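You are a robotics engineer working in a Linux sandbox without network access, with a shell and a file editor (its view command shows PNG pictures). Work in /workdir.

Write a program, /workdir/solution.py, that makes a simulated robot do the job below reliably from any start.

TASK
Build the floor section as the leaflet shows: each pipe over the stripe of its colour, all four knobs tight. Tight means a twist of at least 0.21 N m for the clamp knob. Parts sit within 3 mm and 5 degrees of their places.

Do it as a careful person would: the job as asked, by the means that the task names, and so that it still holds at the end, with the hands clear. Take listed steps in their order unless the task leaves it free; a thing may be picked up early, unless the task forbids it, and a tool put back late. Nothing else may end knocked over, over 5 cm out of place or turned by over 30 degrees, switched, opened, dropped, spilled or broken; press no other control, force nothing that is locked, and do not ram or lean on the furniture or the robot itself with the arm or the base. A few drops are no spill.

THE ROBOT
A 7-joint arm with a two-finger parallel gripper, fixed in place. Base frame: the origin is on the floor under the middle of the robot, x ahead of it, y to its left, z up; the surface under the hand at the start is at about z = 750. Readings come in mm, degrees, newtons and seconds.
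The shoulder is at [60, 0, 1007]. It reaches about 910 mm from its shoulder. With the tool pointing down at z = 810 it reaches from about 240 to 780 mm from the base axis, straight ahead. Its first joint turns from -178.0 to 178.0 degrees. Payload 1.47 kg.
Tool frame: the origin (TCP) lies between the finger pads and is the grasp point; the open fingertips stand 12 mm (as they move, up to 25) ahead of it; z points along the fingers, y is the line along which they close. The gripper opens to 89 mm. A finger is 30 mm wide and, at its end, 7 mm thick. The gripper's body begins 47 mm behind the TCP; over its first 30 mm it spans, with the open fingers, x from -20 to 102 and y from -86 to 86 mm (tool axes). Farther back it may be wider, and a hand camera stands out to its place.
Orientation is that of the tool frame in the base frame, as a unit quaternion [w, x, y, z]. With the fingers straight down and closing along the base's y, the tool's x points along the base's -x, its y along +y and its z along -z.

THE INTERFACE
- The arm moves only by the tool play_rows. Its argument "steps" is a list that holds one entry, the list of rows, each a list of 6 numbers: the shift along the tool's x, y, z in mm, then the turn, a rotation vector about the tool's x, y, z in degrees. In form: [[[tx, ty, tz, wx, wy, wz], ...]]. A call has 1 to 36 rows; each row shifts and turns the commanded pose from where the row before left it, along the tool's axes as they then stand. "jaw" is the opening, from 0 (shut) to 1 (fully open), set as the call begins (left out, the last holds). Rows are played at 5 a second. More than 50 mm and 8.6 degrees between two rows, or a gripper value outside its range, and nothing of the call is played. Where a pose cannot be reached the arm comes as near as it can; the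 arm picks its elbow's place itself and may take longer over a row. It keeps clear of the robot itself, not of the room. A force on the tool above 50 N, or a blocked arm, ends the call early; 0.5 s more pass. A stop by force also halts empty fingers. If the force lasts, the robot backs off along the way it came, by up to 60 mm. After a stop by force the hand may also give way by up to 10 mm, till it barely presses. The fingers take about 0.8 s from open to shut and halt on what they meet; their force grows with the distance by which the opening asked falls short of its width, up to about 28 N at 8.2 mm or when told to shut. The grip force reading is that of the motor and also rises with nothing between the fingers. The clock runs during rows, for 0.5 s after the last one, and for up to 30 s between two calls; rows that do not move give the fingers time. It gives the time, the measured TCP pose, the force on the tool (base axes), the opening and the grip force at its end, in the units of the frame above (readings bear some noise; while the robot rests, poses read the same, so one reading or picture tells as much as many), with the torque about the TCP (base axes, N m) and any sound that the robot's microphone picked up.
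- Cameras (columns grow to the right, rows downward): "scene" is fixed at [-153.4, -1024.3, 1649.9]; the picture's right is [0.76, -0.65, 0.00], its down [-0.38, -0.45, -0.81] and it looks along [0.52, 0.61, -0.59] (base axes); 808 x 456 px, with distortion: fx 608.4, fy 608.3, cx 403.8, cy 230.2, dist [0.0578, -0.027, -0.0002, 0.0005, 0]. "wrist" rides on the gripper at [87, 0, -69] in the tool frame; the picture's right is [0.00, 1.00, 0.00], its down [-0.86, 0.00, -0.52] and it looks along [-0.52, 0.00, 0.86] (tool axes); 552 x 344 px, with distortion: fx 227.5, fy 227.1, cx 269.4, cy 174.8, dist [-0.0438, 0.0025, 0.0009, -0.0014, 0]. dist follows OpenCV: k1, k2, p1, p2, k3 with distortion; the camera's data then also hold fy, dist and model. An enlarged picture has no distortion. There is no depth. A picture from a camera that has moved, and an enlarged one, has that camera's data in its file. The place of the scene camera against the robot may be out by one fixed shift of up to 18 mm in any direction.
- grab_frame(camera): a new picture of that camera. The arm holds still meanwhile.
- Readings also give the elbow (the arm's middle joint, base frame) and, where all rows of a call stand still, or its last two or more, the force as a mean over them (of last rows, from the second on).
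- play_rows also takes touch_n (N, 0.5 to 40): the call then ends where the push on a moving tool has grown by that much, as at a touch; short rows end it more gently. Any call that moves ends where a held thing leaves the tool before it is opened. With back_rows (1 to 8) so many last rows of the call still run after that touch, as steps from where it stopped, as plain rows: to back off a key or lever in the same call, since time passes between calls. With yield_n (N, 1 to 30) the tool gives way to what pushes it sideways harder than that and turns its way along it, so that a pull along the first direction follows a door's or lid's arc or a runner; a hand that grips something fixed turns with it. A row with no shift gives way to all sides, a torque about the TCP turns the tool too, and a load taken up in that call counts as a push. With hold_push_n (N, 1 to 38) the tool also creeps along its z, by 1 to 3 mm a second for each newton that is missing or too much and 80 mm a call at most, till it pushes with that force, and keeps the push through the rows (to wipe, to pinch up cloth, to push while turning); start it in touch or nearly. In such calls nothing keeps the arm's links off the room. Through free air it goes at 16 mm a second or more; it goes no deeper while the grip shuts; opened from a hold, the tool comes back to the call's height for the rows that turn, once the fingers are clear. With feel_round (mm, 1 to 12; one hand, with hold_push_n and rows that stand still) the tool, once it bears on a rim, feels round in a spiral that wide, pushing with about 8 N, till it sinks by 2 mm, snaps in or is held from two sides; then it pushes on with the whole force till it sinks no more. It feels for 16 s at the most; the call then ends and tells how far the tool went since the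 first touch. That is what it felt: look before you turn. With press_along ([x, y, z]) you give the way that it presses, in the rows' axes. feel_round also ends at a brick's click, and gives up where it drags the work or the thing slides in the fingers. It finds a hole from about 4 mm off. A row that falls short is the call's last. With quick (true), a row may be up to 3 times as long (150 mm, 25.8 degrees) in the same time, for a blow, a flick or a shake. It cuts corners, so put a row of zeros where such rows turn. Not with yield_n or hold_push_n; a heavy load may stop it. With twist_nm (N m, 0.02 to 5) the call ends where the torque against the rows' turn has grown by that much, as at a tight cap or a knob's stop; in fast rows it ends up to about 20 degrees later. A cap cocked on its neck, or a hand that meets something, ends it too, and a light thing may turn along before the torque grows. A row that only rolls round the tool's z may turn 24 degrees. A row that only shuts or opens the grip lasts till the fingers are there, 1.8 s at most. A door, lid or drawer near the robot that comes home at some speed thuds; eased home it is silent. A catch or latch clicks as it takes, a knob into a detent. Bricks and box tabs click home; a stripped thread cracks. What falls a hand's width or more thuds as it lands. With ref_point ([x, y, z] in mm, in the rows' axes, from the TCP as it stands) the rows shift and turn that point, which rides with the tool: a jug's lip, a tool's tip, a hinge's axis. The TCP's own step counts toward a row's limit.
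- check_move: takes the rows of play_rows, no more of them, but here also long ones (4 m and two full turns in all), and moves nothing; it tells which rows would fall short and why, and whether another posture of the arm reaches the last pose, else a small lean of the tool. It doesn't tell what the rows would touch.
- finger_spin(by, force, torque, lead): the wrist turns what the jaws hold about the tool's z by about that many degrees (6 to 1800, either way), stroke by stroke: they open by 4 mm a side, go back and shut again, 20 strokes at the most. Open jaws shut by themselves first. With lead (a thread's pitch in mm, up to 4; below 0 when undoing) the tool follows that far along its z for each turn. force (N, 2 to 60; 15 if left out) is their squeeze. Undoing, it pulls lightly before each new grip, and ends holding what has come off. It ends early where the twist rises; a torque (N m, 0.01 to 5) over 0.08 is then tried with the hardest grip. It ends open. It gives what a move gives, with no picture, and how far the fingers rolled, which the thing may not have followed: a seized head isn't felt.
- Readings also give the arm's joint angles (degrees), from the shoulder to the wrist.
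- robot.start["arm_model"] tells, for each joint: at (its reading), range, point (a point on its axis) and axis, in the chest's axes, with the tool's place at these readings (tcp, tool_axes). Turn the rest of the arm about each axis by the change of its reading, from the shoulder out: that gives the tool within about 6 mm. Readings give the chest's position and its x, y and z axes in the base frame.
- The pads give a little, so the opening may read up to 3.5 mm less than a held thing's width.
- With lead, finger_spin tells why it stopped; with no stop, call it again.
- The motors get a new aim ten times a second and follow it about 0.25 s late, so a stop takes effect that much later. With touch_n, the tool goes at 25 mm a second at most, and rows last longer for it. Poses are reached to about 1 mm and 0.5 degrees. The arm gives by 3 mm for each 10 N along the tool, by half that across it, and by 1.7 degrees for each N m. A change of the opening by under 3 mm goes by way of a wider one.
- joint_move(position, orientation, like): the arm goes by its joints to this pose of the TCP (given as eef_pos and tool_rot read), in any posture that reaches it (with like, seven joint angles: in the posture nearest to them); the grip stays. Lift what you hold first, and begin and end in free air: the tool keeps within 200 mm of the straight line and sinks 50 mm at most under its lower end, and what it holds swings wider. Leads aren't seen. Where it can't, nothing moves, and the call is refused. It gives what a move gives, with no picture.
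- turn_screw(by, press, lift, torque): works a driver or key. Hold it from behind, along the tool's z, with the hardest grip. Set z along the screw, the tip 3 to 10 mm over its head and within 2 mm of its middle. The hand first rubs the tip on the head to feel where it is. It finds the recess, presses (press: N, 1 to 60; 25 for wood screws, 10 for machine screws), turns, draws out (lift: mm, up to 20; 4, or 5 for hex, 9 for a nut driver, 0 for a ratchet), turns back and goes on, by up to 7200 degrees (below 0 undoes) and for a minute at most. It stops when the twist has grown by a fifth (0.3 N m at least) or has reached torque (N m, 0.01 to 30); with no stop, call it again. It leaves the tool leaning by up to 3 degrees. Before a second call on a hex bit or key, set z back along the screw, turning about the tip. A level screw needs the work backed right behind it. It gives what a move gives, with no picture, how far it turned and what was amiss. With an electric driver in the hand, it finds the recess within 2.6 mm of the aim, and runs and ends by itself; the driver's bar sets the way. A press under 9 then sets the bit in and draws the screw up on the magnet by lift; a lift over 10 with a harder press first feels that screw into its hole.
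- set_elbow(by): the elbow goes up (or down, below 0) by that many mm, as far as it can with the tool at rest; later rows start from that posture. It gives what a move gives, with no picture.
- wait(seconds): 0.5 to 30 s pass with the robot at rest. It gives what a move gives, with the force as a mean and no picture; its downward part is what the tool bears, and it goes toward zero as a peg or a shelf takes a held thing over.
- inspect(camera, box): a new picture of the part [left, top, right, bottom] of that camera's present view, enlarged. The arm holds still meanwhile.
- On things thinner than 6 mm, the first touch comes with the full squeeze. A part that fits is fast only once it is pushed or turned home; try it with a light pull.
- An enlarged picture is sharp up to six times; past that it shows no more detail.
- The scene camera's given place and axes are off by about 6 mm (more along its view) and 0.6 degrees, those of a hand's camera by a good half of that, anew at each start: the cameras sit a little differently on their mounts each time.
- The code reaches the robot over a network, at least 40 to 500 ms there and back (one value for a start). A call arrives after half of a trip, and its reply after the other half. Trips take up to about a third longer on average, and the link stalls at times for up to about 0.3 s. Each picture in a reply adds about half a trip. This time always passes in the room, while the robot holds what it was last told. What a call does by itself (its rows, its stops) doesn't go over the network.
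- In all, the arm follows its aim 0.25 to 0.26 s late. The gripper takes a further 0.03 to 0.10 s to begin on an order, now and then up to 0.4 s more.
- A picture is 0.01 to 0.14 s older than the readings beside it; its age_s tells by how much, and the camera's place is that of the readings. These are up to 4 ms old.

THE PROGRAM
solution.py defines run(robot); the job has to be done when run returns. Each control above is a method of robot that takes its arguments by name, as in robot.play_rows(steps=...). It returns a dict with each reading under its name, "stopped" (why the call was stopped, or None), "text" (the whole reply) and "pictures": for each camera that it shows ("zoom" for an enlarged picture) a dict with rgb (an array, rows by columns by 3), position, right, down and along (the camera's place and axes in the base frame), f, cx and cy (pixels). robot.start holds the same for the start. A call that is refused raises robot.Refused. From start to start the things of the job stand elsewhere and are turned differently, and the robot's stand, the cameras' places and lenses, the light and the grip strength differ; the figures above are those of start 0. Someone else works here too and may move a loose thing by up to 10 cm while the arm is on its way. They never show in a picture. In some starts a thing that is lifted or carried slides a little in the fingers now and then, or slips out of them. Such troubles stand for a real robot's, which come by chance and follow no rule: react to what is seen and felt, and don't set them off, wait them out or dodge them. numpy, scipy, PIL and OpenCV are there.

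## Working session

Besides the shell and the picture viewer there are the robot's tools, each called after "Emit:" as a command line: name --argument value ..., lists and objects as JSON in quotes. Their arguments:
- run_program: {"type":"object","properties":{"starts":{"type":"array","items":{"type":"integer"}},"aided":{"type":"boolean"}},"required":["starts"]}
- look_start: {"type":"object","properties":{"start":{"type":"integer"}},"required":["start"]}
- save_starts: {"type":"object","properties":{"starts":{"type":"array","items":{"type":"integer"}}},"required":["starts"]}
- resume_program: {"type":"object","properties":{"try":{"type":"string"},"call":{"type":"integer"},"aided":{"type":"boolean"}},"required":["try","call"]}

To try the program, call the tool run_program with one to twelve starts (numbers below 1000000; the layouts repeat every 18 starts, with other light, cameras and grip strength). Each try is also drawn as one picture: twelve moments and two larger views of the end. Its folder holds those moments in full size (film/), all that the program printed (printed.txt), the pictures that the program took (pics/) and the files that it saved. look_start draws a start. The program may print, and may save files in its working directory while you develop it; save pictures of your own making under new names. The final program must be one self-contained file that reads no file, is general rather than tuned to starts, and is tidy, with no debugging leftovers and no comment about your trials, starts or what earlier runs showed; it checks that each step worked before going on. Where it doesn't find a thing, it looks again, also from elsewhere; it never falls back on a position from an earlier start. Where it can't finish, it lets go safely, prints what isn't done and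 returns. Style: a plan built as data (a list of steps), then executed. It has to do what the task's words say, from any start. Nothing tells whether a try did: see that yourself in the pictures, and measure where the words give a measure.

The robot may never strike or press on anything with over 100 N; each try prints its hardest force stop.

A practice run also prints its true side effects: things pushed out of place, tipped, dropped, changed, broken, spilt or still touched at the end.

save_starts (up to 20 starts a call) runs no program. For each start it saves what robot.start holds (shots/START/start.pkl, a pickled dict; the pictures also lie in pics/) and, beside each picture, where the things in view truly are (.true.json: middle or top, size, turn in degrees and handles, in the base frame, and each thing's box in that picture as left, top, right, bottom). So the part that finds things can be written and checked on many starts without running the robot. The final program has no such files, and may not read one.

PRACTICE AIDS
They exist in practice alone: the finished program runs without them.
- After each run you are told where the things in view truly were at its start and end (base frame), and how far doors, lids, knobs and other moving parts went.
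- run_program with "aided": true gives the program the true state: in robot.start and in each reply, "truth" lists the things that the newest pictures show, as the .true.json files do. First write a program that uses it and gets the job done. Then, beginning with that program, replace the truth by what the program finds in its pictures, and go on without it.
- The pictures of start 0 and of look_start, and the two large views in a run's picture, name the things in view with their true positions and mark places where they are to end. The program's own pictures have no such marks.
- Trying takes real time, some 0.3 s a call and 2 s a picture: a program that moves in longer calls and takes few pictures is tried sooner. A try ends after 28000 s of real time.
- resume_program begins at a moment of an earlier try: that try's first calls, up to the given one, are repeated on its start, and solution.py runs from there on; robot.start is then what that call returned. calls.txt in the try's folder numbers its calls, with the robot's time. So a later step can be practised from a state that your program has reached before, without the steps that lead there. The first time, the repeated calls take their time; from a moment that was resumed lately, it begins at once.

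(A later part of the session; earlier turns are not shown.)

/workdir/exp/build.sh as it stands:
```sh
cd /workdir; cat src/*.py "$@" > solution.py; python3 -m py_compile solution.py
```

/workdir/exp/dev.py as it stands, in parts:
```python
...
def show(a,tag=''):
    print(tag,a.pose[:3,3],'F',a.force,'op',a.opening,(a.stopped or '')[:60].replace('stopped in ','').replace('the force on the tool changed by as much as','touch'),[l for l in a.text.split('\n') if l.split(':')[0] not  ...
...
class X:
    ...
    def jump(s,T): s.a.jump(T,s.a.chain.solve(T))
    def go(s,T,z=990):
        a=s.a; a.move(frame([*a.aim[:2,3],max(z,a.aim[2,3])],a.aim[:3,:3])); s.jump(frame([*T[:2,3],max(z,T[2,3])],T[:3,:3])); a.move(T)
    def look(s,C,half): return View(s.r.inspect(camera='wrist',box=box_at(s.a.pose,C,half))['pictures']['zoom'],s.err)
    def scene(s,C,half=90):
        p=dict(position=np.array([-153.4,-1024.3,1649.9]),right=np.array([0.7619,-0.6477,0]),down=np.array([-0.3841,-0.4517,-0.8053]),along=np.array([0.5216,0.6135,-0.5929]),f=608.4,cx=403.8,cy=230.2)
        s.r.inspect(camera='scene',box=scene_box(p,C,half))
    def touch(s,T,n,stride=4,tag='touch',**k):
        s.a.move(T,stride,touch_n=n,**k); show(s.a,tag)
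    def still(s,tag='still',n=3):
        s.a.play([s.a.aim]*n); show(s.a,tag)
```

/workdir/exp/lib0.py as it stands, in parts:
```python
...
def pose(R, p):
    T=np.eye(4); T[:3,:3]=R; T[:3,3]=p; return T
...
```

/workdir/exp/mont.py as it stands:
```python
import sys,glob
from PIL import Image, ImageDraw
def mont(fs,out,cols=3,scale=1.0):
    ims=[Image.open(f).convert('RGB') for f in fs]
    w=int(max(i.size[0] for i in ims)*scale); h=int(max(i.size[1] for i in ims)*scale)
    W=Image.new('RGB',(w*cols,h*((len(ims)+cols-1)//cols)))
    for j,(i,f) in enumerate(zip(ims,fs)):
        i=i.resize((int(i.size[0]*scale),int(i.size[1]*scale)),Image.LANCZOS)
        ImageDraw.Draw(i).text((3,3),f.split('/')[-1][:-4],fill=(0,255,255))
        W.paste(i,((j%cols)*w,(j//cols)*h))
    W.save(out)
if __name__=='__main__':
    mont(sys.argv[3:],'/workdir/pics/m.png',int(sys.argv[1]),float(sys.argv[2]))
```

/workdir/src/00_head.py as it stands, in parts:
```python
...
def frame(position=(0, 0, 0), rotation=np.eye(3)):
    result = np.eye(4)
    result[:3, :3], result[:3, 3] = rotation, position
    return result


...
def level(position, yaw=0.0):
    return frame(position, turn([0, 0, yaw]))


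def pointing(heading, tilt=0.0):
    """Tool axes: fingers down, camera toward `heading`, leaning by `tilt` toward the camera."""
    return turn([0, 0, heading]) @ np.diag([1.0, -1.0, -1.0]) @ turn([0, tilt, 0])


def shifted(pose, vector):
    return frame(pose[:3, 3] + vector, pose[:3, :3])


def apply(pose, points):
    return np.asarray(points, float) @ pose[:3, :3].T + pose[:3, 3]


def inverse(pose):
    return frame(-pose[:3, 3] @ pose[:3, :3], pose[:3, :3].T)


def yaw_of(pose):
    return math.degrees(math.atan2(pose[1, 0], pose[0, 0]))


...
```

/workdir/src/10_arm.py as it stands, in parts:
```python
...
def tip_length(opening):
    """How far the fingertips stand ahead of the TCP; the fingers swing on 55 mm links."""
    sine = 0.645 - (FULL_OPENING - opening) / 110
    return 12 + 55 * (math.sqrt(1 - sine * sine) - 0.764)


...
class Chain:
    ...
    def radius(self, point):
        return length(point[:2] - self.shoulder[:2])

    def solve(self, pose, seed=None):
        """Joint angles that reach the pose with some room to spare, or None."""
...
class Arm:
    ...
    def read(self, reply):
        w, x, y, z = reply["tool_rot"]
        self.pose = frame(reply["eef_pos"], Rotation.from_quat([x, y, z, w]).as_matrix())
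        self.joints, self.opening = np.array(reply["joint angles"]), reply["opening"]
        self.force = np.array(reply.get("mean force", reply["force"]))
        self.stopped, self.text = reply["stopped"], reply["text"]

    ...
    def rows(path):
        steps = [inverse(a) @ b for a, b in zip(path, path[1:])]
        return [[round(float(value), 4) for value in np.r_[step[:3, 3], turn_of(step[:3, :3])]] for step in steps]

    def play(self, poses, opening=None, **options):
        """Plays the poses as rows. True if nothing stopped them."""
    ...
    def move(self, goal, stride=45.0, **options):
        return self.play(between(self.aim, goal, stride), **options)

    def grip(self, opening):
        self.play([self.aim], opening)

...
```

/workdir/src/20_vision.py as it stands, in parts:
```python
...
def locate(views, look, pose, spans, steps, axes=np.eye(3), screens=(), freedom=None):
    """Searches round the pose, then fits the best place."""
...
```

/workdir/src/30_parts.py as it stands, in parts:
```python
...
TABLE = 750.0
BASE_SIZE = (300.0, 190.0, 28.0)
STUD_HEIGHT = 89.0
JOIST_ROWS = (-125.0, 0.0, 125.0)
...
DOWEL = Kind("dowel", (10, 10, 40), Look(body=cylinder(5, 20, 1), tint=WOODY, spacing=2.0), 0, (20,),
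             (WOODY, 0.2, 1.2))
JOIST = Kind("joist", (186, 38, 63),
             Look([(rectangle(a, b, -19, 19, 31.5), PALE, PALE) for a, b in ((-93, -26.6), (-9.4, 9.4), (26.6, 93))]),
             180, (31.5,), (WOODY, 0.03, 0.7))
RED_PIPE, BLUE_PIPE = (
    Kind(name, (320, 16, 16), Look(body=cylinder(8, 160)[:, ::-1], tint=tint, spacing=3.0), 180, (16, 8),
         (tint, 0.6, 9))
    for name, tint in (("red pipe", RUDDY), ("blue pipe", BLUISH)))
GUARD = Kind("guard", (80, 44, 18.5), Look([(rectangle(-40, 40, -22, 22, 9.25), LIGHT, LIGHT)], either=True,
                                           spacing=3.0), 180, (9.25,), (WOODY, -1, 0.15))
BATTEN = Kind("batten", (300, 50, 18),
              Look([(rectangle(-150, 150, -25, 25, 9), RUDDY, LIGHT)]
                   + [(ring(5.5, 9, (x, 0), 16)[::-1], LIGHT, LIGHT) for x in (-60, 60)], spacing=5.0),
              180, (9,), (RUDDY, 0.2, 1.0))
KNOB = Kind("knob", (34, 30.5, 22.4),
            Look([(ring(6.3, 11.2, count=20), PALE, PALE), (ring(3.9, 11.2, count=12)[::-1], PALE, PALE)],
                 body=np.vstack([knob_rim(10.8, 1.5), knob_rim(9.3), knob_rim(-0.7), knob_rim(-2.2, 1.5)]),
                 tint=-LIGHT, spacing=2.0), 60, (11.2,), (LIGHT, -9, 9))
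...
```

Emit:
run_program --starts '[0]'

```text
start 0: the program ran to its end; ended at 126 s after 105 calls; force stops 0; side effects: none; picture: runs/011_start0/film.png
truly, at the start (base frame, mm): floor section base middle [568.0, -47.0, 808.0], turned -85.0 degrees; fluted dowel middle [420.0, 187.0, 770.0], turned 3.0 degrees; fluted dowel middle [442.0, 423.0, 770.0], turned -107.0 degrees; fluted dowel middle [760.0, 332.0, 770.0], turned -59.0 degrees; fluted dowel middle [492.0, 447.0, 770.0], turned 45.0 degrees; fluted dowel middle [474.0, 250.0, 770.0], turned 153.0 degrees; fluted dowel middle [555.0, 413.0, 770.0], turned -50.0 degrees; notched joist middle [542.0, 167.0, 781.0], turned -86.0 degrees; pipe guard middle [486.0, -413.0, 759.0], turned -95.0 degrees; notched joist middle [643.0, 257.0, 781.0], turned 78.0 degrees; pipe guard middle [647.0, -545.0, 759.0], turned 123.0 degrees; notched joist middle [615.0, 341.0, 781.0], turned -92.0 degrees; pipe guard middle [468.0, -507.0, 759.0], turned 6.0 degrees; red pipe middle [350.0, -45.0, 766.0], turned -90.0 degrees; blue pipe middle [396.0, -45.0, 766.0], turned -90.0 degrees; floor batten middle [516.0, -256.0, 759.0], turned -4.0 degrees
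truly, at the end (base frame, mm): floor section base middle [579.0, -50.0, 808.0], turned -84.0 degrees; fluted dowel middle [627.0, 81.0, 778.0], turned 51.0 degrees; fluted dowel middle [442.0, 423.0, 770.0], turned -107.0 degrees; fluted dowel middle [520.0, -55.0, 778.0], turned 45.0 degrees; fluted dowel middle [507.0, 69.0, 778.0], turned 154.0 degrees; notched joist middle [542.0, 167.0, 781.0], turned -86.0 degrees; pipe guard middle [486.0, -413.0, 759.0], turned -95.0 degrees; notched joist middle [643.0, 257.0, 781.0], turned 78.0 degrees; pipe guard middle [647.0, -545.0, 759.0], turned 123.0 degrees; notched joist middle [615.0, 341.0, 781.0], turned -92.0 degrees; pipe guard middle [468.0, -507.0, 759.0], turned 6.0 degrees; red pipe middle [350.0, -45.0, 766.0], turned -90.0 degrees; blue pipe middle [396.0, -45.0, 766.0], turned -90.0 degrees; floor batten middle [516.0, -256.0, 759.0], turned -4.0 degrees; floor batten middle [519.0, -344.0, 759.0], turned 1.0 degrees; clamp knob middle [420.0, 265.0, 760.0], turned -30.0 degrees
 [-0.2  0.8  1.5] op 0.0 row 5: the force on the tool changed by as much a 
still [496.2  72.1 822.6] F [0.2 0.1 1.2] op 0.0  
dowel [417.7 187.3 768.6] 0.8709677419354839
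touch [417.3 187.8 796.8] F [-0.3 -0.2  0.1] op 23.9  
grip [417.2 187.8 796.8] F [-0.   0.1  0.3] op 9.9  
[-0.5  0.5 28.2]
lifted [417.  188.3 926.4] F [-0.   0.3 -0.2] op 9.9  
over [616.6  83.2 829.8] F [ 0.  0. -0.] op 9.9  
  wanted [616.1  82.2 829.8]
touch [616.   82.1 821.8] F [ 0. -1.  0.] op 9.9 row 4: the force on the tool changed by as much a 
still [616.3  82.2 822.1] F [-0.2 -0.1  0.1] op 9.9  
touch [616.6  82.4 821.4] F [ 0.4 -0.3  0.8] op 9.9 row 3: the force on the tool changed by as much a 
still [615.5  82.6 821.8] F [ 0.1 -0.5  0.1] op 9.9  
touch [615.8  81.5 804.7] F [-1.3 -4.   3.9] op 9.9  
still [615.8  81.5 804.7] F [-1.  -3.1  3.1] op 9.9  
top [616.8  81.5 822.2] F [0.3 0.4 0.3] op 0.0 row 8: the force on the tool changed by as much a 
touch [616.9  82.4 822.1] F [-0.2  0.2  0.8] op 0.0 row 4: the force on the tool changed by as much a 
touch [617.6  82.6 822.4] F [-0.3  0.2  0.6] op 0.0 row 5: the force on the tool changed by as much a 
still [617.2  82.1 822.4] F [-0.4  0.4  1.6] op 0.0  
dowel [489.6 446.9 768.4] 1.0
touch [489.1 446.8 797.6] F [ 1.1  0.1 -0.4] op 24.1  
grip [489.1 446.8 797.6] F [-0.1 -0.1  0. ] op 10.1  
[-0.5 -0.1 29.2]
lifted [489.6 447.2 928. ] F [ 0.  -0.1  0.1] op 10.1  
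over [507.6 -54.4 829.6] F [ 0.1 -0.   0.1] op 10.1  
  wanted [506.8 -52.2 829.8]
touch [507.2 -52.8 821.9] F [ 0.2  0.8 -0.4] op 10.1 row 4: the force on the tool changed by as much a 
still [507.4 -52.8 822.3] F [ 0.  -0.2  0.1] op 10.1  
touch [506.6 -52.8 805.5] F [-1.3 -0.2  4.3] op 10.1  
still [506.6 -52.8 805.5] F [-2.2 -0.2  3.7] op 10.1  
touch [506.6 -52.8 805.5] F [-2.2 -0.5  4.1] op 10.1  
still [506.6 -52.8 805.5] F [-2.6 -0.2  4.8] op 10.1  
top [506.9 -53.3 822.2] F [ 0.7 -0.4  0.2] op 0.1 row 8: the force on the tool changed by as much a 
touch [507.6 -53.3 822.2] F [0.1 0.2 0.2] op 0.1 row 3: the force on the tool changed by as much a 
touch [507.6 -52.4 822.4] F [-0.5 -0.5  1.8] op 0.1 row 5: the force on the tool changed by as much a 
still [506.7 -52.6 822.2] F [0.2 0.  2.1] op 0.1  
side [459.4 -56.5 789. ] F [-0.6 -0.4  0. ] op 0.1 row 5: the force on the tool changed by as much a 
still [459.4 -56.5 789. ] F [-0.3  0.1  0.1] op 0.1  
side [471.5 -57.  787.9] F [-6.8  0.4  1.7] op 0.1  
still [471.5 -57.  787.9] F [-6.8 -0.   1.8] op 0.1
```

```bash
cd /workdir && cut -c1-200 runs/011_start0/printed.txt; python3 exp/mont.py 5 0.6 runs/011_start0/pics/*zoom.png
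```

```text
dowel [472.4 250.4 768.4] 0.967741935483871
touch [473.4 250.1 797.5] F [-0.1  0.1 -0.2] op 24.1  
grip [473.4 250.2 797.5] F [ 0.1 -0.1  0.2] op 9.8  
[ 1.  -0.2 29.1]
lifted [471.  249.3 925.7] F [-0.3  0.   0.1] op 9.8  
over [497.1  71.2 830.2] F [ 0.1 -0.   0. ] op 9.8  
  wanted [496.5  72.3 829.8]
touch [496.8  71.9 805.5] F [0.4 0.7 0.8] op 9.8 row 7: the force on the tool changed by as much a 
still [496.8  71.9 805.5] F [ 0.4 -0.   0.3] op 9.8  
touch [496.6  71.9 805.5] F [0.9 0.8 2.1] op 9.8  
still [496.6  71.9 805.5] F [1.2 0.  3. ] op 9.8  
touch [496.8  71.8 805.4] F [-0.9 -0.1  6.3] op 9.8  
still [496.8  71.8 805.4] F [-0.8  0.6  5.5] op 9.8  
top [496.9  72.2 822.2] F [0.6 0.3 0.4] op 0.0 row 8: the force on the tool changed by as much a 
touch [497.4  72.3 822.3] F [ 0.7 -0.5 -0.3] op 0.0 row 3: the force on the tool changed by as much a 
touch [497.7  72.3 822.2] F [-0.2  0.8  1.5] op 0.0 row 5: the force on the tool changed by as much a 
still [496.2  72.1 822.6] F [0.2 0.1 1.2] op 0.0  
dowel [417.7 187.3 768.6] 0.8709677419354839
touch [417.3 187.8 796.8] F [-0.3 -0.2  0.1] op 23.9  
grip [417.2 187.8 796.8] F [-0.   0.1  0.3] op 9.9  
[-0.5  0.5 28.2]
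lifted [417.  188.3 926.4] F [-0.   0.3 -0.2] op 9.9  
over [616.6  83.2 829.8] F [ 0.  0. -0.] op 9.9  
  wanted [616.1  82.2 829.8]
touch [616.   82.1 821.8] F [ 0. -1.  0.] op 9.9 row 4: the force on the tool changed by as much a 
still [616.3  82.2 822.1] F [-0.2 -0.1  0.1] op 9.9  
touch [616.6  82.4 821.4] F [ 0.4 -0.3  0.8] op 9.9 row 3: the force on the tool changed by as much a 
still [615.5  82.6 821.8] F [ 0.1 -0.5  0.1] op 9.9  
touch [615.8  81.5 804.7] F [-1.3 -4.   3.9] op 9.9  
still [615.8  81.5 804.7] F [-1.  -3.1  3.1] op 9.9  
top [616.8  81.5 822.2] F [0.3 0.4 0.3] op 0.0 row 8: the force on the tool changed by as much a 
touch [616.9  82.4 822.1] F [-0.2  0.2  0.8] op 0.0 row 4: the force on the tool changed by as much a 
touch [617.6  82.6 822.4] F [-0.3  0.2  0.6] op 0.0 row 5: the force on the tool changed by as much a 
still [617.2  82.1 822.4] F [-0.4  0.4  1.6] op 0.0  
dowel [489.6 446.9 768.4] 1.0
touch [489.1 446.8 797.6] F [ 1.1  0.1 -0.4] op 24.1  
grip [489.1 446.8 797.6] F [-0.1 -0.1  0. ] op 10.1  
[-0.5 -0.1 29.2]
lifted [489.6 447.2 928. ] F [ 0.  -0.1  0.1] op 10.1  
over [507.6 -54.4 829.6] F [ 0.1 -0.   0.1] op 10.1  
  wanted [506.8 -52.2 829.8]
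touch [507.2 -52.8 821.9] F [ 0.2  0.8 -0.4] op 10.1 row 4: the force on the tool changed by as much a 
still [507.4 -52.8 822.3] F [ 0.  -0.2  0.1] op 10.1  
touch [506.6 -52.8 805.5] F [-1.3 -0.2  4.3] op 10.1  
still [506.6 -52.8 805.5] F [-2.2 -0.2  3.7] op 10.1  
touch [506.6 -52.8 805.5] F [-2.2 -0.5  4.1] op 10.1  
still [506.6 -52.8 805.5] F [-2.6 -0.2  4.8] op 10.1  
top [506.9 -53.3 822.2] F [ 0.7 -0.4  0.2] op 0.1 row 8: the force on the tool changed by as much a 
touch [507.6 -53.3 822.2] F [0.1 0.2 0.2] op 0.1 row 3: the force on the tool changed by as much a 
touch [507.6 -52.4 822.4] F [-0.5 -0.5  1.8] op 0.1 row 5: the force on the tool changed by as much a 
still [506.7 -52.6 822.2] F [0.2 0.  2.1] op 0.1  
side [459.4 -56.5 789. ] F [-0.6 -0.4  0. ] op 0.1 row 5: the force on the tool changed by as much a 
still [459.4 -56.5 789. ] F [-0.3  0.1  0.1] op 0.1  
side [471.5 -57.  787.9] F [-6.8  0.4  1.7] op 0.1  
still [471.5 -57.  787.9] F [-6.8 -0.   1.8] op 0.1  
```

View /workdir/pics/m.png

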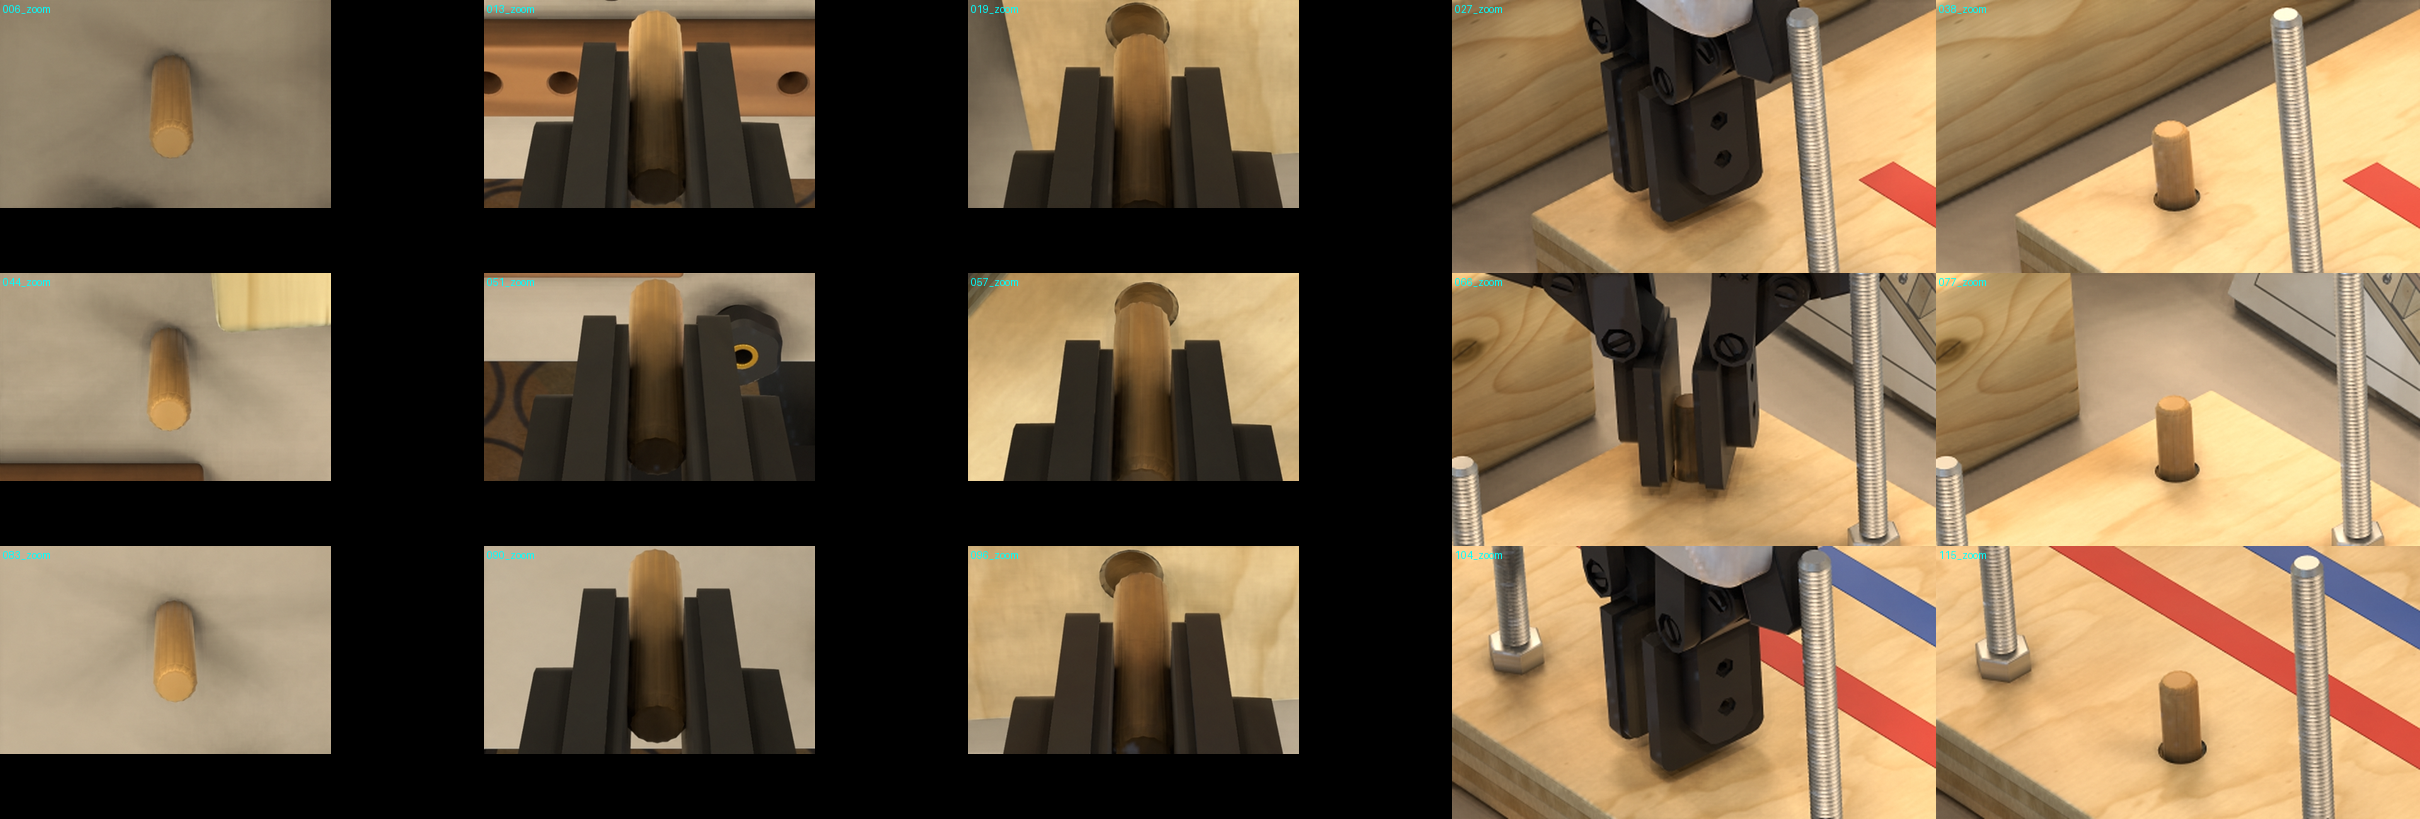

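```bash
cd /workdir && sed -i 's/BASE_SIZE = (300.0, 190.0, 28.0)/BASE_SIZE = (300.0, 190.0, 26.0)/; s/STUD_HEIGHT = 89.0/STUD_HEIGHT = 91.0/' src/30_parts.py && cat > exp/e5.py <<'E'
def run(robot):
    x=X(robot,[-0.58,0.32,-0.32,-0.08,-0.14,0.14]); a=x.a
    B=level([566.63,-47.31,776],-85.28); by=-85.28
    def exact(T):
        a.move(T); a.play([T]*2)
    def pick(kind,P,dh,depth,width,tilt=0,along=0,hover=110,half=40):
        def G(P):
            R=pointing(yaw_of(P)+dh,tilt); top=apply(P,[along,0,kind.size[2]/2])
            return frame(top-[0,0,depth-6]-R[:,2]*(tip_length(width)-6),R)
        x.go(shifted(G(P),[0,0,hover]),975 if tilt==0 else 940); a.grip(width+16)
        v=x.look(P[:3,3]+[0,0,kind.size[2]/2],half)
        sw=0 if kind is DOWEL else 30 if kind is KNOB else 2
        f=locate([v],kind.look,P,[5,5,0,0,0,sw],[.7,.7,1,1,1,3 if kind is KNOB else .5],freedom=[5,5,1,0,0,sw]); print(kind.name,f.pose[:3,3],round(yaw_of(f.pose),1),round(f.support,2))
        P=f.pose.copy(); P[2,3]=P[2,3]; g=G(P); a.move(shifted(g,[0,0,depth+8])); a.move(g,4,touch_n=5); a.grip(0); show(a,'grip')
        hold=inverse(P)@a.pose
        a.move(shifted(g,[0,0,130])); x.still('lifted')
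        return hold
    def place(kind,S,hold,run,width,pic=True,half=50):
        T=B@S@hold
        x.go(shifted(T,[0,0,run+6]),975); exact(shifted(T,[0,0,run+6])); print('  wanted',T[:3,3]); show(a,'over')
        if pic: x.look(apply(a.pose,[25,0,20]),half)
        for n in (4,10):
            x.touch(shifted(T,[0,0,-3]),n)
        x.still()
        if pic: x.scene(T[:3,3]-[0,0,25],70)
        a.grip(width+6); a.move(shifted(T,[0,0,130]))
    for D,hole,hd,hd2,t in [((474,250),(-125,-60),0,0,0),((420,187),(-125,60),0,45,0),((492,447),(0,-60),0,45,0),((442,423),(0,60),0,45,0),((555,413),(125,60),120,-45,0),((760,332),(125,-60),25,0,20)]:
        h=pick(DOWEL,level([*D,770],hd),0,17,10,t)
        place(DOWEL,level([*hole,2],hd2-by),h,18,10,pic=t>0)
    for J,row in [((542,167,4),-125),((615,341,-2),0),((643,257,-12),125)]:
        h=pick(JOIST,level([*J[:2],781.5],J[2]),0,28,38,hover=160,half=190)
        place(JOIST,level([row,0,31.5],90),h,22,38,pic=row==0,half=70)
    for k,px,y in [(RED_PIPE,350,-18),(BLUE_PIPE,396,18)]:
        h=pick(k,level([px,-45,766],-90),0,12,16,along=62,hover=200,half=230)
        place(k,level([0,y,51],0),h,20,16,pic=y>0)
    for Gd,row in [((486,-413,-5),-125),((468,-507,-84),0),((647,-545,-57-90+180-90+90),125)]:
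        t=0
        if row==125: continue
        h=pick(GUARD,level([*Gd[:2],759.25],Gd[2]),0,5,44,half=80)
        place(GUARD,level([row,0,63+2-9.25],90),h,17,44,half=70)
    for Bt,y in [((516,-256,-4),68),((519,-344,1),-68)]:
        h=pick(BATTEN,level([*Bt[:2],759],Bt[2]),0,12,50,hover=220,half=260)
        place(BATTEN,level([0,y,72],0),h,28,50,half=70)
    h=pick(KNOB,level([420,265,761.2],0),0,11,30.5)
    T=B@level([-60,-68,91+11.2],-by)@h
    x.go(shifted(T,[0,0,6]),975); exact(shifted(T,[0,0,6])); print('  wanted',T[:3,3]); show(a,'over')
    x.look(apply(a.pose,[0,0,25]),40); x.scene(T[:3,3]-[0,0,25],50)
    x.touch(shifted(T,[0,0,-8]),4); x.still(); x.scene(T[:3,3]-[0,0,25],50)
    for i in range(3):
        a.read(robot.finger_spin(by=1440,lead=1.25,torque=0.3)); show(a,'spin'); x.scene(T[:3,3]-[0,0,25],50)
E
sh exp/build.sh exp/dev.py exp/e5.py
```

```text
(no output)
```

Emit:
run_program --starts '[0]'

```text
start 0: the program ran to its end; ended at 577 s after 340 calls; force stops 0; side effects: none; picture: runs/012_start0/film.png
truly, at the start (base frame, mm): floor section base middle [568.0, -47.0, 808.0], turned -85.0 degrees; fluted dowel middle [420.0, 187.0, 770.0], turned 3.0 degrees; fluted dowel middle [442.0, 423.0, 770.0], turned -107.0 degrees; fluted dowel middle [760.0, 332.0, 770.0], turned -59.0 degrees; fluted dowel middle [492.0, 447.0, 770.0], turned 45.0 degrees; fluted dowel middle [474.0, 250.0, 770.0], turned 153.0 degrees; fluted dowel middle [555.0, 413.0, 770.0], turned -50.0 degrees; notched joist middle [542.0, 167.0, 781.0], turned -86.0 degrees; pipe guard middle [486.0, -413.0, 759.0], turned -95.0 degrees; notched joist middle [643.0, 257.0, 781.0], turned 78.0 degrees; pipe guard middle [647.0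, -545.0, 759.0], turned 123.0 degrees; notched joist middle [615.0, 341.0, 781.0], turned -92.0 degrees; pipe guard middle [468.0, -507.0, 759.0], turned 6.0 degrees; red pipe middle [350.0, -45.0, 766.0], turned -90.0 degrees; blue pipe middle [396.0, -45.0, 766.0], turned -90.0 degrees; floor batten middle [516.0, -256.0, 759.0], turned -4.0 degrees
truly, at the end (base frame, mm): floor section base middle [567.0, -47.0, 808.0], turned -85.0 degrees; notched joist middle [557.0, 77.0, 807.0], turned -85.0 degrees; pipe guard middle [559.0, 78.0, 832.0], turned -85.0 degrees; notched joist middle [578.0, -172.0, 807.0], turned 95.0 degrees; pipe guard middle [647.0, -545.0, 759.0], turned 123.0 degrees; notched joist middle [567.0, -47.0, 807.0], turned -85.0 degrees; pipe guard middle [566.0, -47.0, 832.0], turned 95.0 degrees; red pipe middle [550.0, -49.0, 830.0], turned -85.0 degrees; blue pipe middle [585.0, -46.0, 830.0], turned -85.0 degrees; floor batten middle [516.0, -256.0, 759.0], turned -4.0 degrees; floor batten middle [499.0, -54.0, 848.0], turned -85.0 degrees; clamp knob middle [494.0, 7.0, 867.0], turned -46.0 degrees; clamp knob middle [311.0, 154.0, 760.0], turned 91.0 degrees; clamp knob middle [597.0, 425.0, 760.0], turned -171.0 degrees; clamp knob middle [464.0, 343.0, 760.0], turned -94.0 degrees; pipe rest middle [372.0, -45.0, 757.0], turned -91.0 degrees
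.5 -412.9  758. ] -3.8 0.65
grip [ 484.8 -412.8  785.7] F [-0.   0.1  0.1] op 43.8  
lifted [ 485.1 -411.5  916.2] F [ 0.2  0.2 -0.7] op 43.8  
  wanted [556.7  77.5 859.4]
over [557.   76.9 881.7] F [ 0.1  0.1 -0.8] op 43.8  
touch [557.6  77.7 861.2] F [-1.3  0.   0.4] op 43.8 row 7: the force on the tool changed by as much a 
touch [557.5  77.7 861.2] F [0.  0.2 6.6] op 43.8  
still [557.5  77.7 861.2] F [ 0.3 -0.5  5.7] op 43.8  
guard [ 466.2 -507.3  758.4] -84.3 0.7
grip [ 466.4 -507.2  787.1] F [0.1 0.  0.2] op 43.9  
lifted [ 468.5 -507.6  915.3] F [ 0.1 -0.1 -0.8] op 43.9  
  wanted [566.6 -47.1 860.4]
over [566.3 -46.6 884. ] F [ 0.1  0.  -0.9] op 43.9  
touch [566.9 -47.2 861.4] F [ 0.  -0.5 -0.7] op 43.9 row 7: the force on the tool changed by as much a 
touch [567.1 -47.1 861.3] F [-1.  -1.3  5.9] op 43.9  
still [567.2 -47.1 861.3] F [-1.5 -0.4  6.3] op 43.9  
batten [ 515.2 -255.8  757.9] -3.7 0.89
grip [ 517.1 -259.   798.7] F [0.1 0.1 0.1] op 0.0  
lifted [ 517.5 -260.9  909.5] F [-0.2 -0.1  0.1] op 0.0  
  wanted [631.5 -44.1 888.8]
over [630.5 -44.3 922. ] F [-0.  -0.2 -0. ] op 0.0  
touch [630.8 -43.6 885.2] F [-0.2 -0.6 -0.5] op 0.0  
touch [631.  -43.6 885.5] F [-0.1 -0.1  0.1] op 0.0  
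still [631.  -43.6 885.5] F [ 0.2  0.2 -0.3] op 0.0  
batten [ 517.3 -343.8  757.7] 0.9 0.99
grip [ 517.3 -343.9  777.3] F [0.1 0.  0.4] op 49.9  
lifted [ 517.1 -344.3  907.4] F [-0.1 -0.3 -1.2] op 49.9  
  wanted [498.8 -52.9 867.6]
over [499.8 -53.6 901.3] F [ 0.2  0.4 -1.5] op 49.9  
touch [499.2 -52.9 866.4] F [-0.1  0.7  1.7] op 49.9 row 10: the force on the tool changed by as much  
touch [499.3 -53.  866.4] F [ 0.2 -0.2  2.4] op 49.9  
still [499.3 -53.  866.3] F [-0.3  0.   2.5] op 49.9  
knob [419.2 265.1 760.7] 0.1 0.97
grip [419.4 264.6 786. ] F [0.  0.2 0.1] op 33.1  
lifted [420.5 265.1 914.6] F [-0.2  0.1  0. ] op 33.1  
  wanted [494.1   6.4 903.5]
over [494.5   5.7 909.3] F [ 0.2  0.1 -0.2] op 33.1  
touch [493.3   6.7 900.5] F [0.3 0.5 0. ] op 33.1 row 4: the force on the tool changed by as much a 
still [493.3   6.7 900.5] F [0.5 0.2 0.1] op 33.1  
spin [494.3   6.4 896.6] F [-0.1  0.2  0. ] op 48.7  ['fingers rolled: 1050.0', 'strokes: 7']
spin [494.1   6.1 893.5] F [-0.1  0.   0.1] op 48.7  ['fingers rolled: 900.0', 'strokes: 6']
spin [494.8   6.6 893. ] F [0.1 0.  0.1] op 49.4 the twist at the wrist rose to the torque asked for ['fingers rolled: 208.0', 'strokes: 4', 'stopped: the twist at the wrist rose to the torque asked for']
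```

```bash
cd /workdir && grep -v -e '^lifted' -e '^over' runs/012_start0/printed.txt | cut -c1-75 | sed -n '36,84p'; ls runs/012_start0/pics/*zoom.png | wc -l;  python3 exp/mont.py 4 0.55 $(ls runs/012_start0/pics/*zoom.png | tail -n +7)
```

```text
still [ 511.1 -177.   804.6] F [-1.1  1.   3.9] op 9.9  
joist [540.4 167.1 780.2] 4.6 0.88
grip [539.6 166.6 807.5] F [-0.3 -0.1  0.3] op 38.1  
  wanted [555.6  76.8 834.8]
touch [555.2  77.2 833.3] F [-1.1 -0.4 -1.2] op 38.1 row 8: the force on th
touch [555.6  77.2 833.3] F [-1.9 -1.2  1.2] op 38.1  
still [555.5  77.2 833.2] F [-0.8 -0.2  2. ] op 38.1  
joist [613.5 341.7 780.1] -1.8 0.91
grip [613.3 341.8 807.2] F [0.2 0.  0.4] op 38.0  
  wanted [566.5 -47.3 834.6]
touch [565.9 -46.9 833.2] F [ 0.8 -1.  -1.6] op 38.0 row 8: the force on th
touch [566.1 -47.  833.2] F [-1.8 -0.5  2.6] op 38.0  
still [566.  -46.9 833.1] F [-0.5  0.1  2.4] op 38.0  
joist [641.3 257.6 780.5] -11.6 0.86
grip [641.2 257.4 808.3] F [-0.1 -0.2  0.1] op 38.1  
  wanted [ 576.9 -172.1  835.3]
touch [ 576.5 -171.7  834. ] F [-0.1 -0.6 -2.1] op 38.1 row 8: the force on
touch [ 576.9 -171.7  834.1] F [-1.7 -0.2  4. ] op 38.1  
still [ 576.9 -171.7  834.1] F [-0.3  0.2  1.9] op 38.1  
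red pipe [348.9 -45.3 765.6] -90.1 0.86
grip [ 348.6 -106.9  786. ] F [0.2 0.1 0.2] op 15.4  
  wanted [ 553.6 -110.2  847.4]
touch [ 554.  -109.7  849.8] F [0.6 0.4 0.9] op 15.4 row 8: the force on th
touch [ 555.2 -110.   850. ] F [-0.3  1.1  7.6] op 15.4  
still [ 555.2 -110.   850. ] F [-0.5  0.5  7.9] op 15.4  
blue pipe [394.4 -45.2 765.7] -90.2 0.95
grip [ 393.6 -107.3  787.4] F [-0.3 -0.3 -0.2] op 16.0  
  wanted [ 589.1 -107.7  848.7]
touch [ 590.  -107.6  851.4] F [-0.6  0.4  0.4] op 15.4 row 8: the force on
touch [ 590.2 -107.6  851.3] F [-2.   0.6  8.7] op 15.4  
still [ 590.3 -107.6  851.3] F [-2.1  0.8  8.9] op 15.4  
guard [ 484.5 -412.9  758. ] -3.8 0.65
grip [ 484.8 -412.8  785.7] F [-0.   0.1  0.1] op 43.8  
  wanted [556.7  77.5 859.4]
touch [557.6  77.7 861.2] F [-1.3  0.   0.4] op 43.8 row 7: the force on th
touch [557.5  77.7 861.2] F [0.  0.2 6.6] op 43.8  
still [557.5  77.7 861.2] F [ 0.3 -0.5  5.7] op 43.8  
guard [ 466.2 -507.3  758.4] -84.3 0.7
grip [ 466.4 -507.2  787.1] F [0.1 0.  0.2] op 43.9  
  wanted [566.6 -47.1 860.4]
touch [566.9 -47.2 861.4] F [ 0.  -0.5 -0.7] op 43.9 row 7: the force on th
touch [567.1 -47.1 861.3] F [-1.  -1.3  5.9] op 43.9  
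still [567.2 -47.1 861.3] F [-1.5 -0.4  6.3] op 43.9  
batten [ 515.2 -255.8  757.9] -3.7 0.89
grip [ 517.1 -259.   798.7] F [0.1 0.1 0.1] op 0.0  
  wanted [631.5 -44.1 888.8]
touch [630.8 -43.6 885.2] F [-0.2 -0.6 -0.5] op 0.0  
touch [631.  -43.6 885.5] F [-0.1 -0.1  0.1] op 0.0  
still [631.  -43.6 885.5] F [ 0.2  0.2 -0.3] op 0.0  
36
```

View /workdir/pics/m.png

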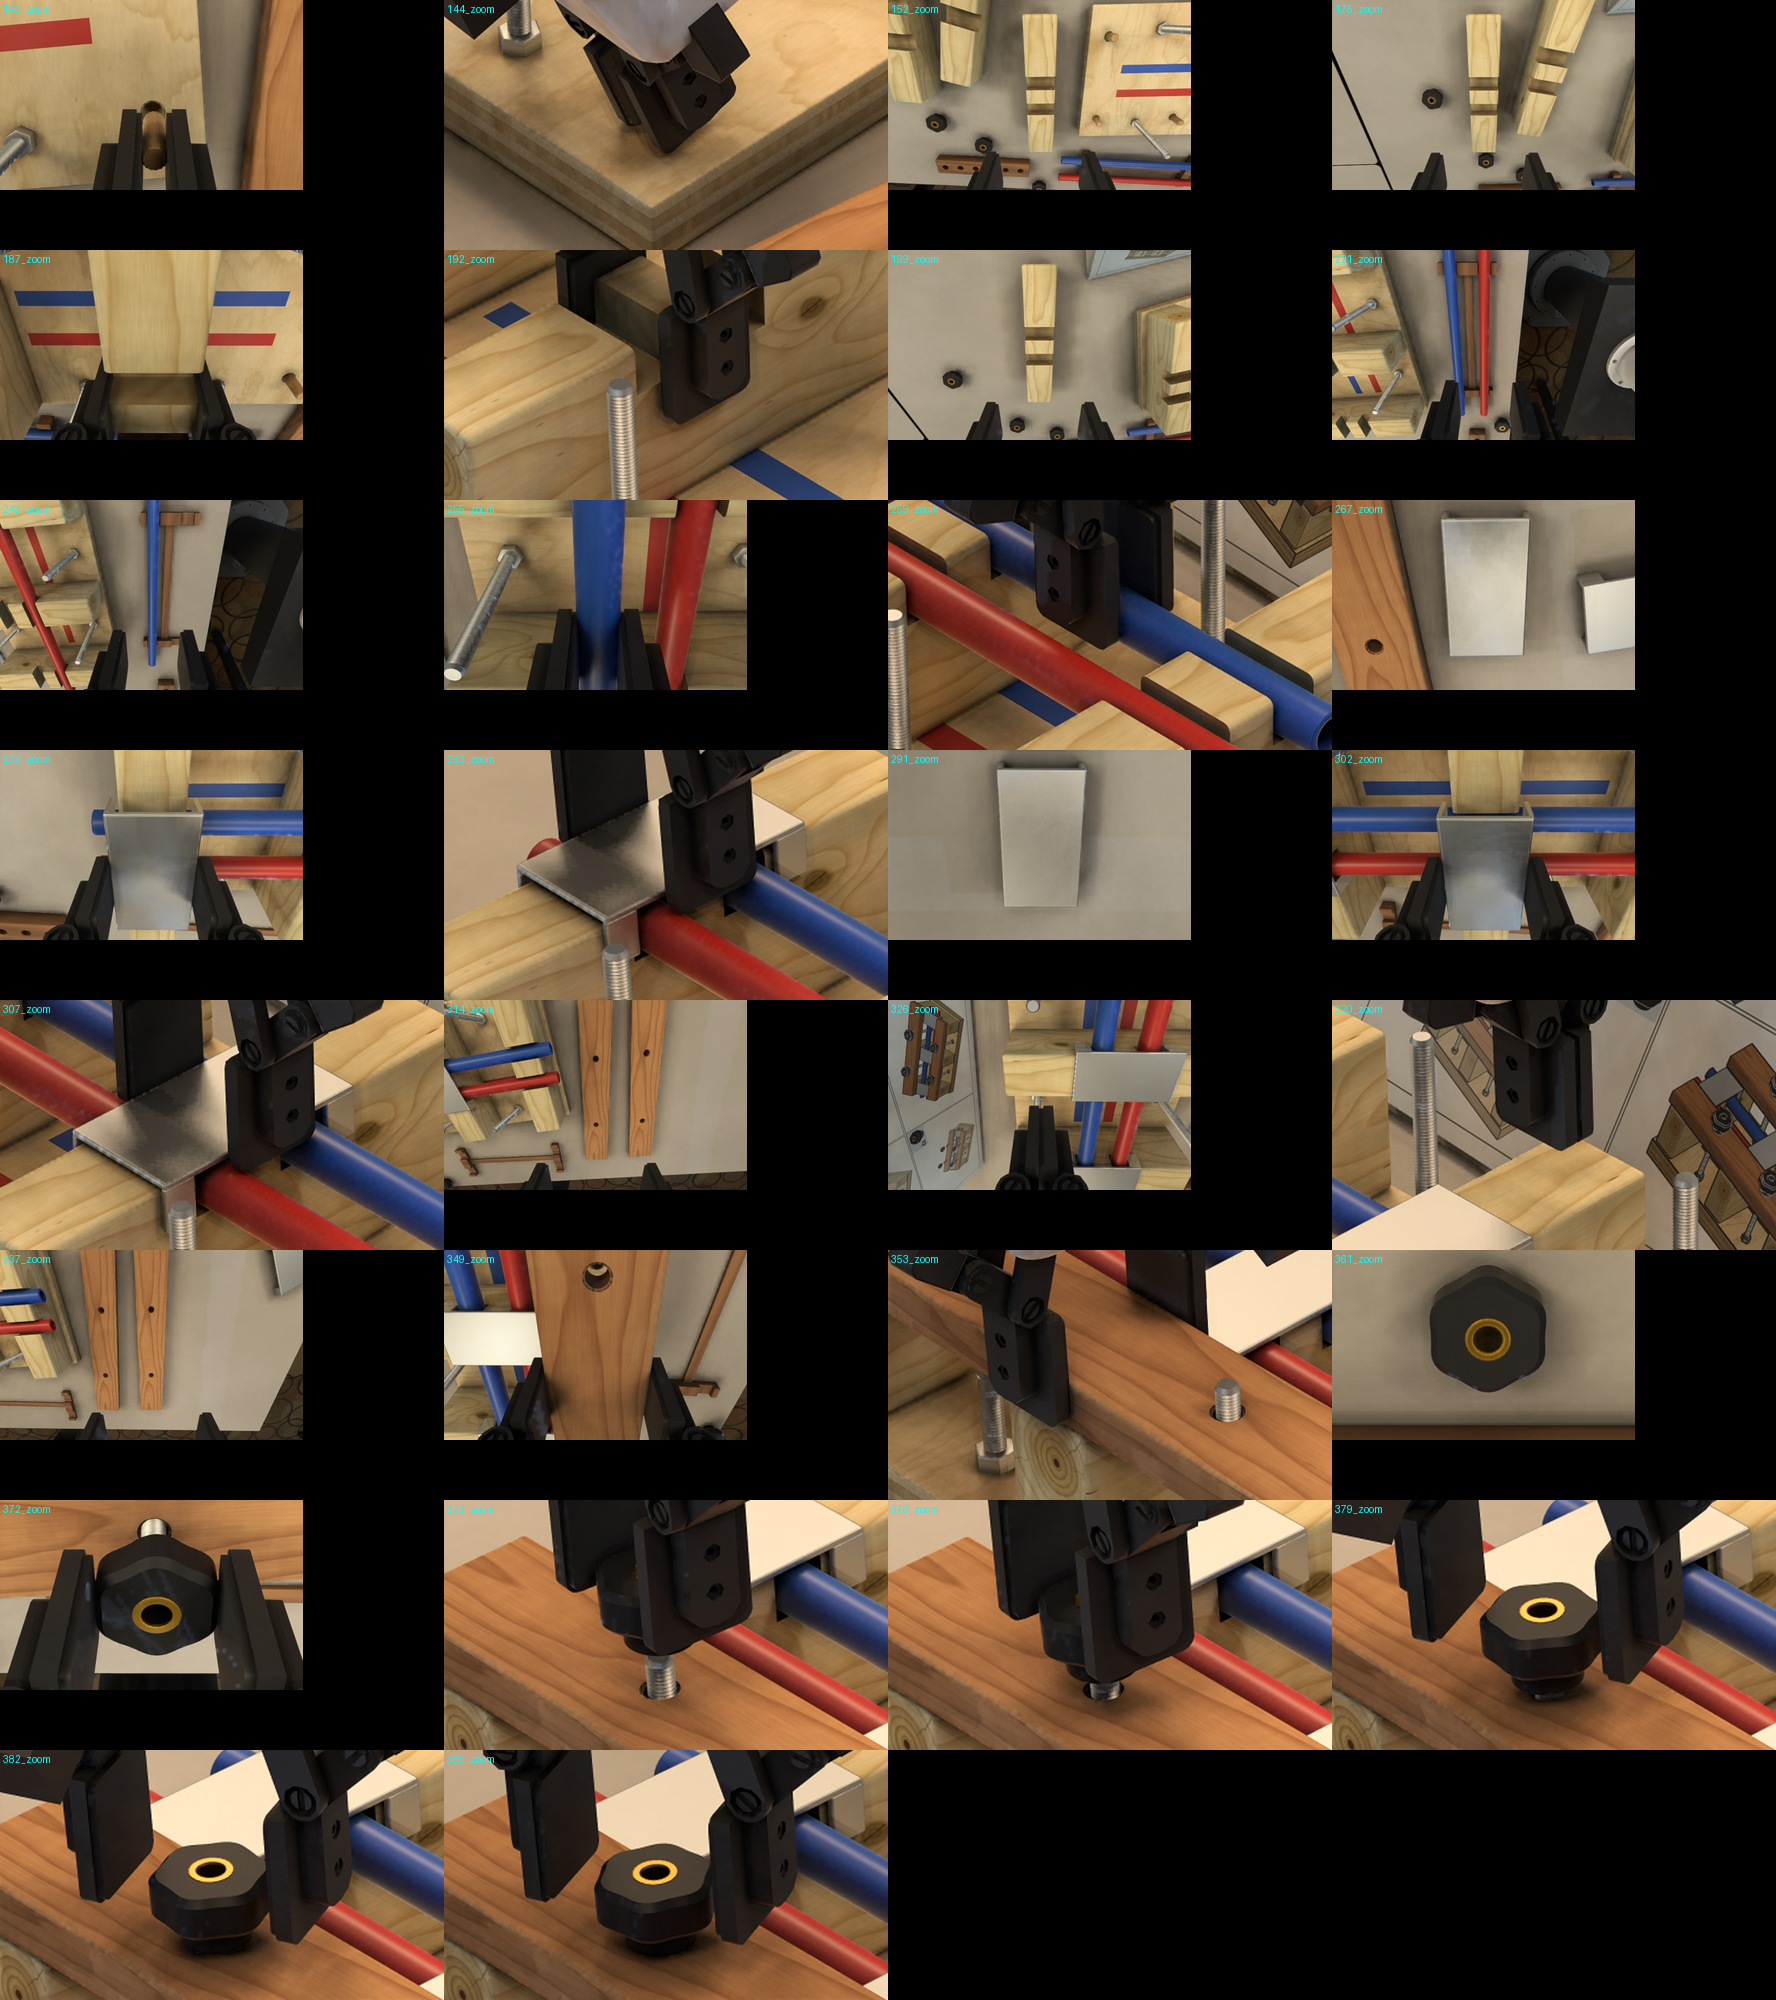

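```bash
cd /workdir && cat exp/leaf.py; cat > exp/e6.py <<'E'
def run(robot):
    x=X(robot); a=x.a
    x.jump(frame([400,100,1000],pointing(15)))
    first=True
    def ok(T):
        nonlocal first
        mid=shifted(T,[0,0,0]); 
        r=robot.check_move(steps=[a.rows([a.aim,T])])
        if first or (T[2,3]==800 and abs(a.chain.radius(T[:3,3])-130)<1): print({k:v for k,v in r.items() if k!='pictures'} if first else r['text'][:330]); first=False
        return r['text']
    res={}
    sh=a.chain.shoulder
    for rel,tilts in ((0,(0,-10,-20,-30)),(90,(0,)),(150,(0,20))):
      for tilt in tilts:
        for z in (800,930):
            line=''
            for r in (130,150,170,190,210,240):
                T=frame([sh[0]+r*math.cos(.3),r*math.sin(.3),z],pointing(17+rel,tilt)); t=ok(T)
                line+=' %d:%s%s'%(r,'ok' if 'short' not in t or 'no row' in t.lower() else 'NO','' if a.chain.solve(T) is not None else '*')
            print(rel,tilt,z,line)
E
sh exp/build.sh exp/dev.py exp/e6.py; python3 exp/mont.py 6 0.37 $(for i in $(seq 0 17); do echo shots/$i/pics/000_scene.png; done)
```

```text
import sys; sys.argv=['x']
from det import *
v=View(load('/workdir/runs/003_start0/pics/001_zoom.png'),np.zeros(6))
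def pts(x):
    W,H,s=x[3:]; s=math.radians(s)
    return apply(level([x[0],x[1],750],x[2]),[[H*math.sin(s),W/2,H*math.cos(s)],[H*math.sin(s),-W/2,H*math.cos(s)],[0,-W/2,0],[0,W/2,0]])
r=least_squares(lambda x:(v.project(pts(x))-[[268,33],[557,160],[430,445],[172,277]]).ravel(),[700,-50,0,400,300,30]); print(r.x,r.fun)
print('stand foot',v.ground([[555,372],[575,364],[685,300]],750), 'second top',v.ground([[347,10],[634,129]],750+235))
# holder corners
v=View(load('/workdir/runs/003_start0/pics/003_zoom.png'),np.zeros(6))
g=v.ground([[247,397],[292,378],[119,282]],750); print(g, length(g[0]-g[1]),length(g[0]-g[2]))
for h in (15,18,20,22,25): print(h,v.project(g[0]+[0,0,h]))
```

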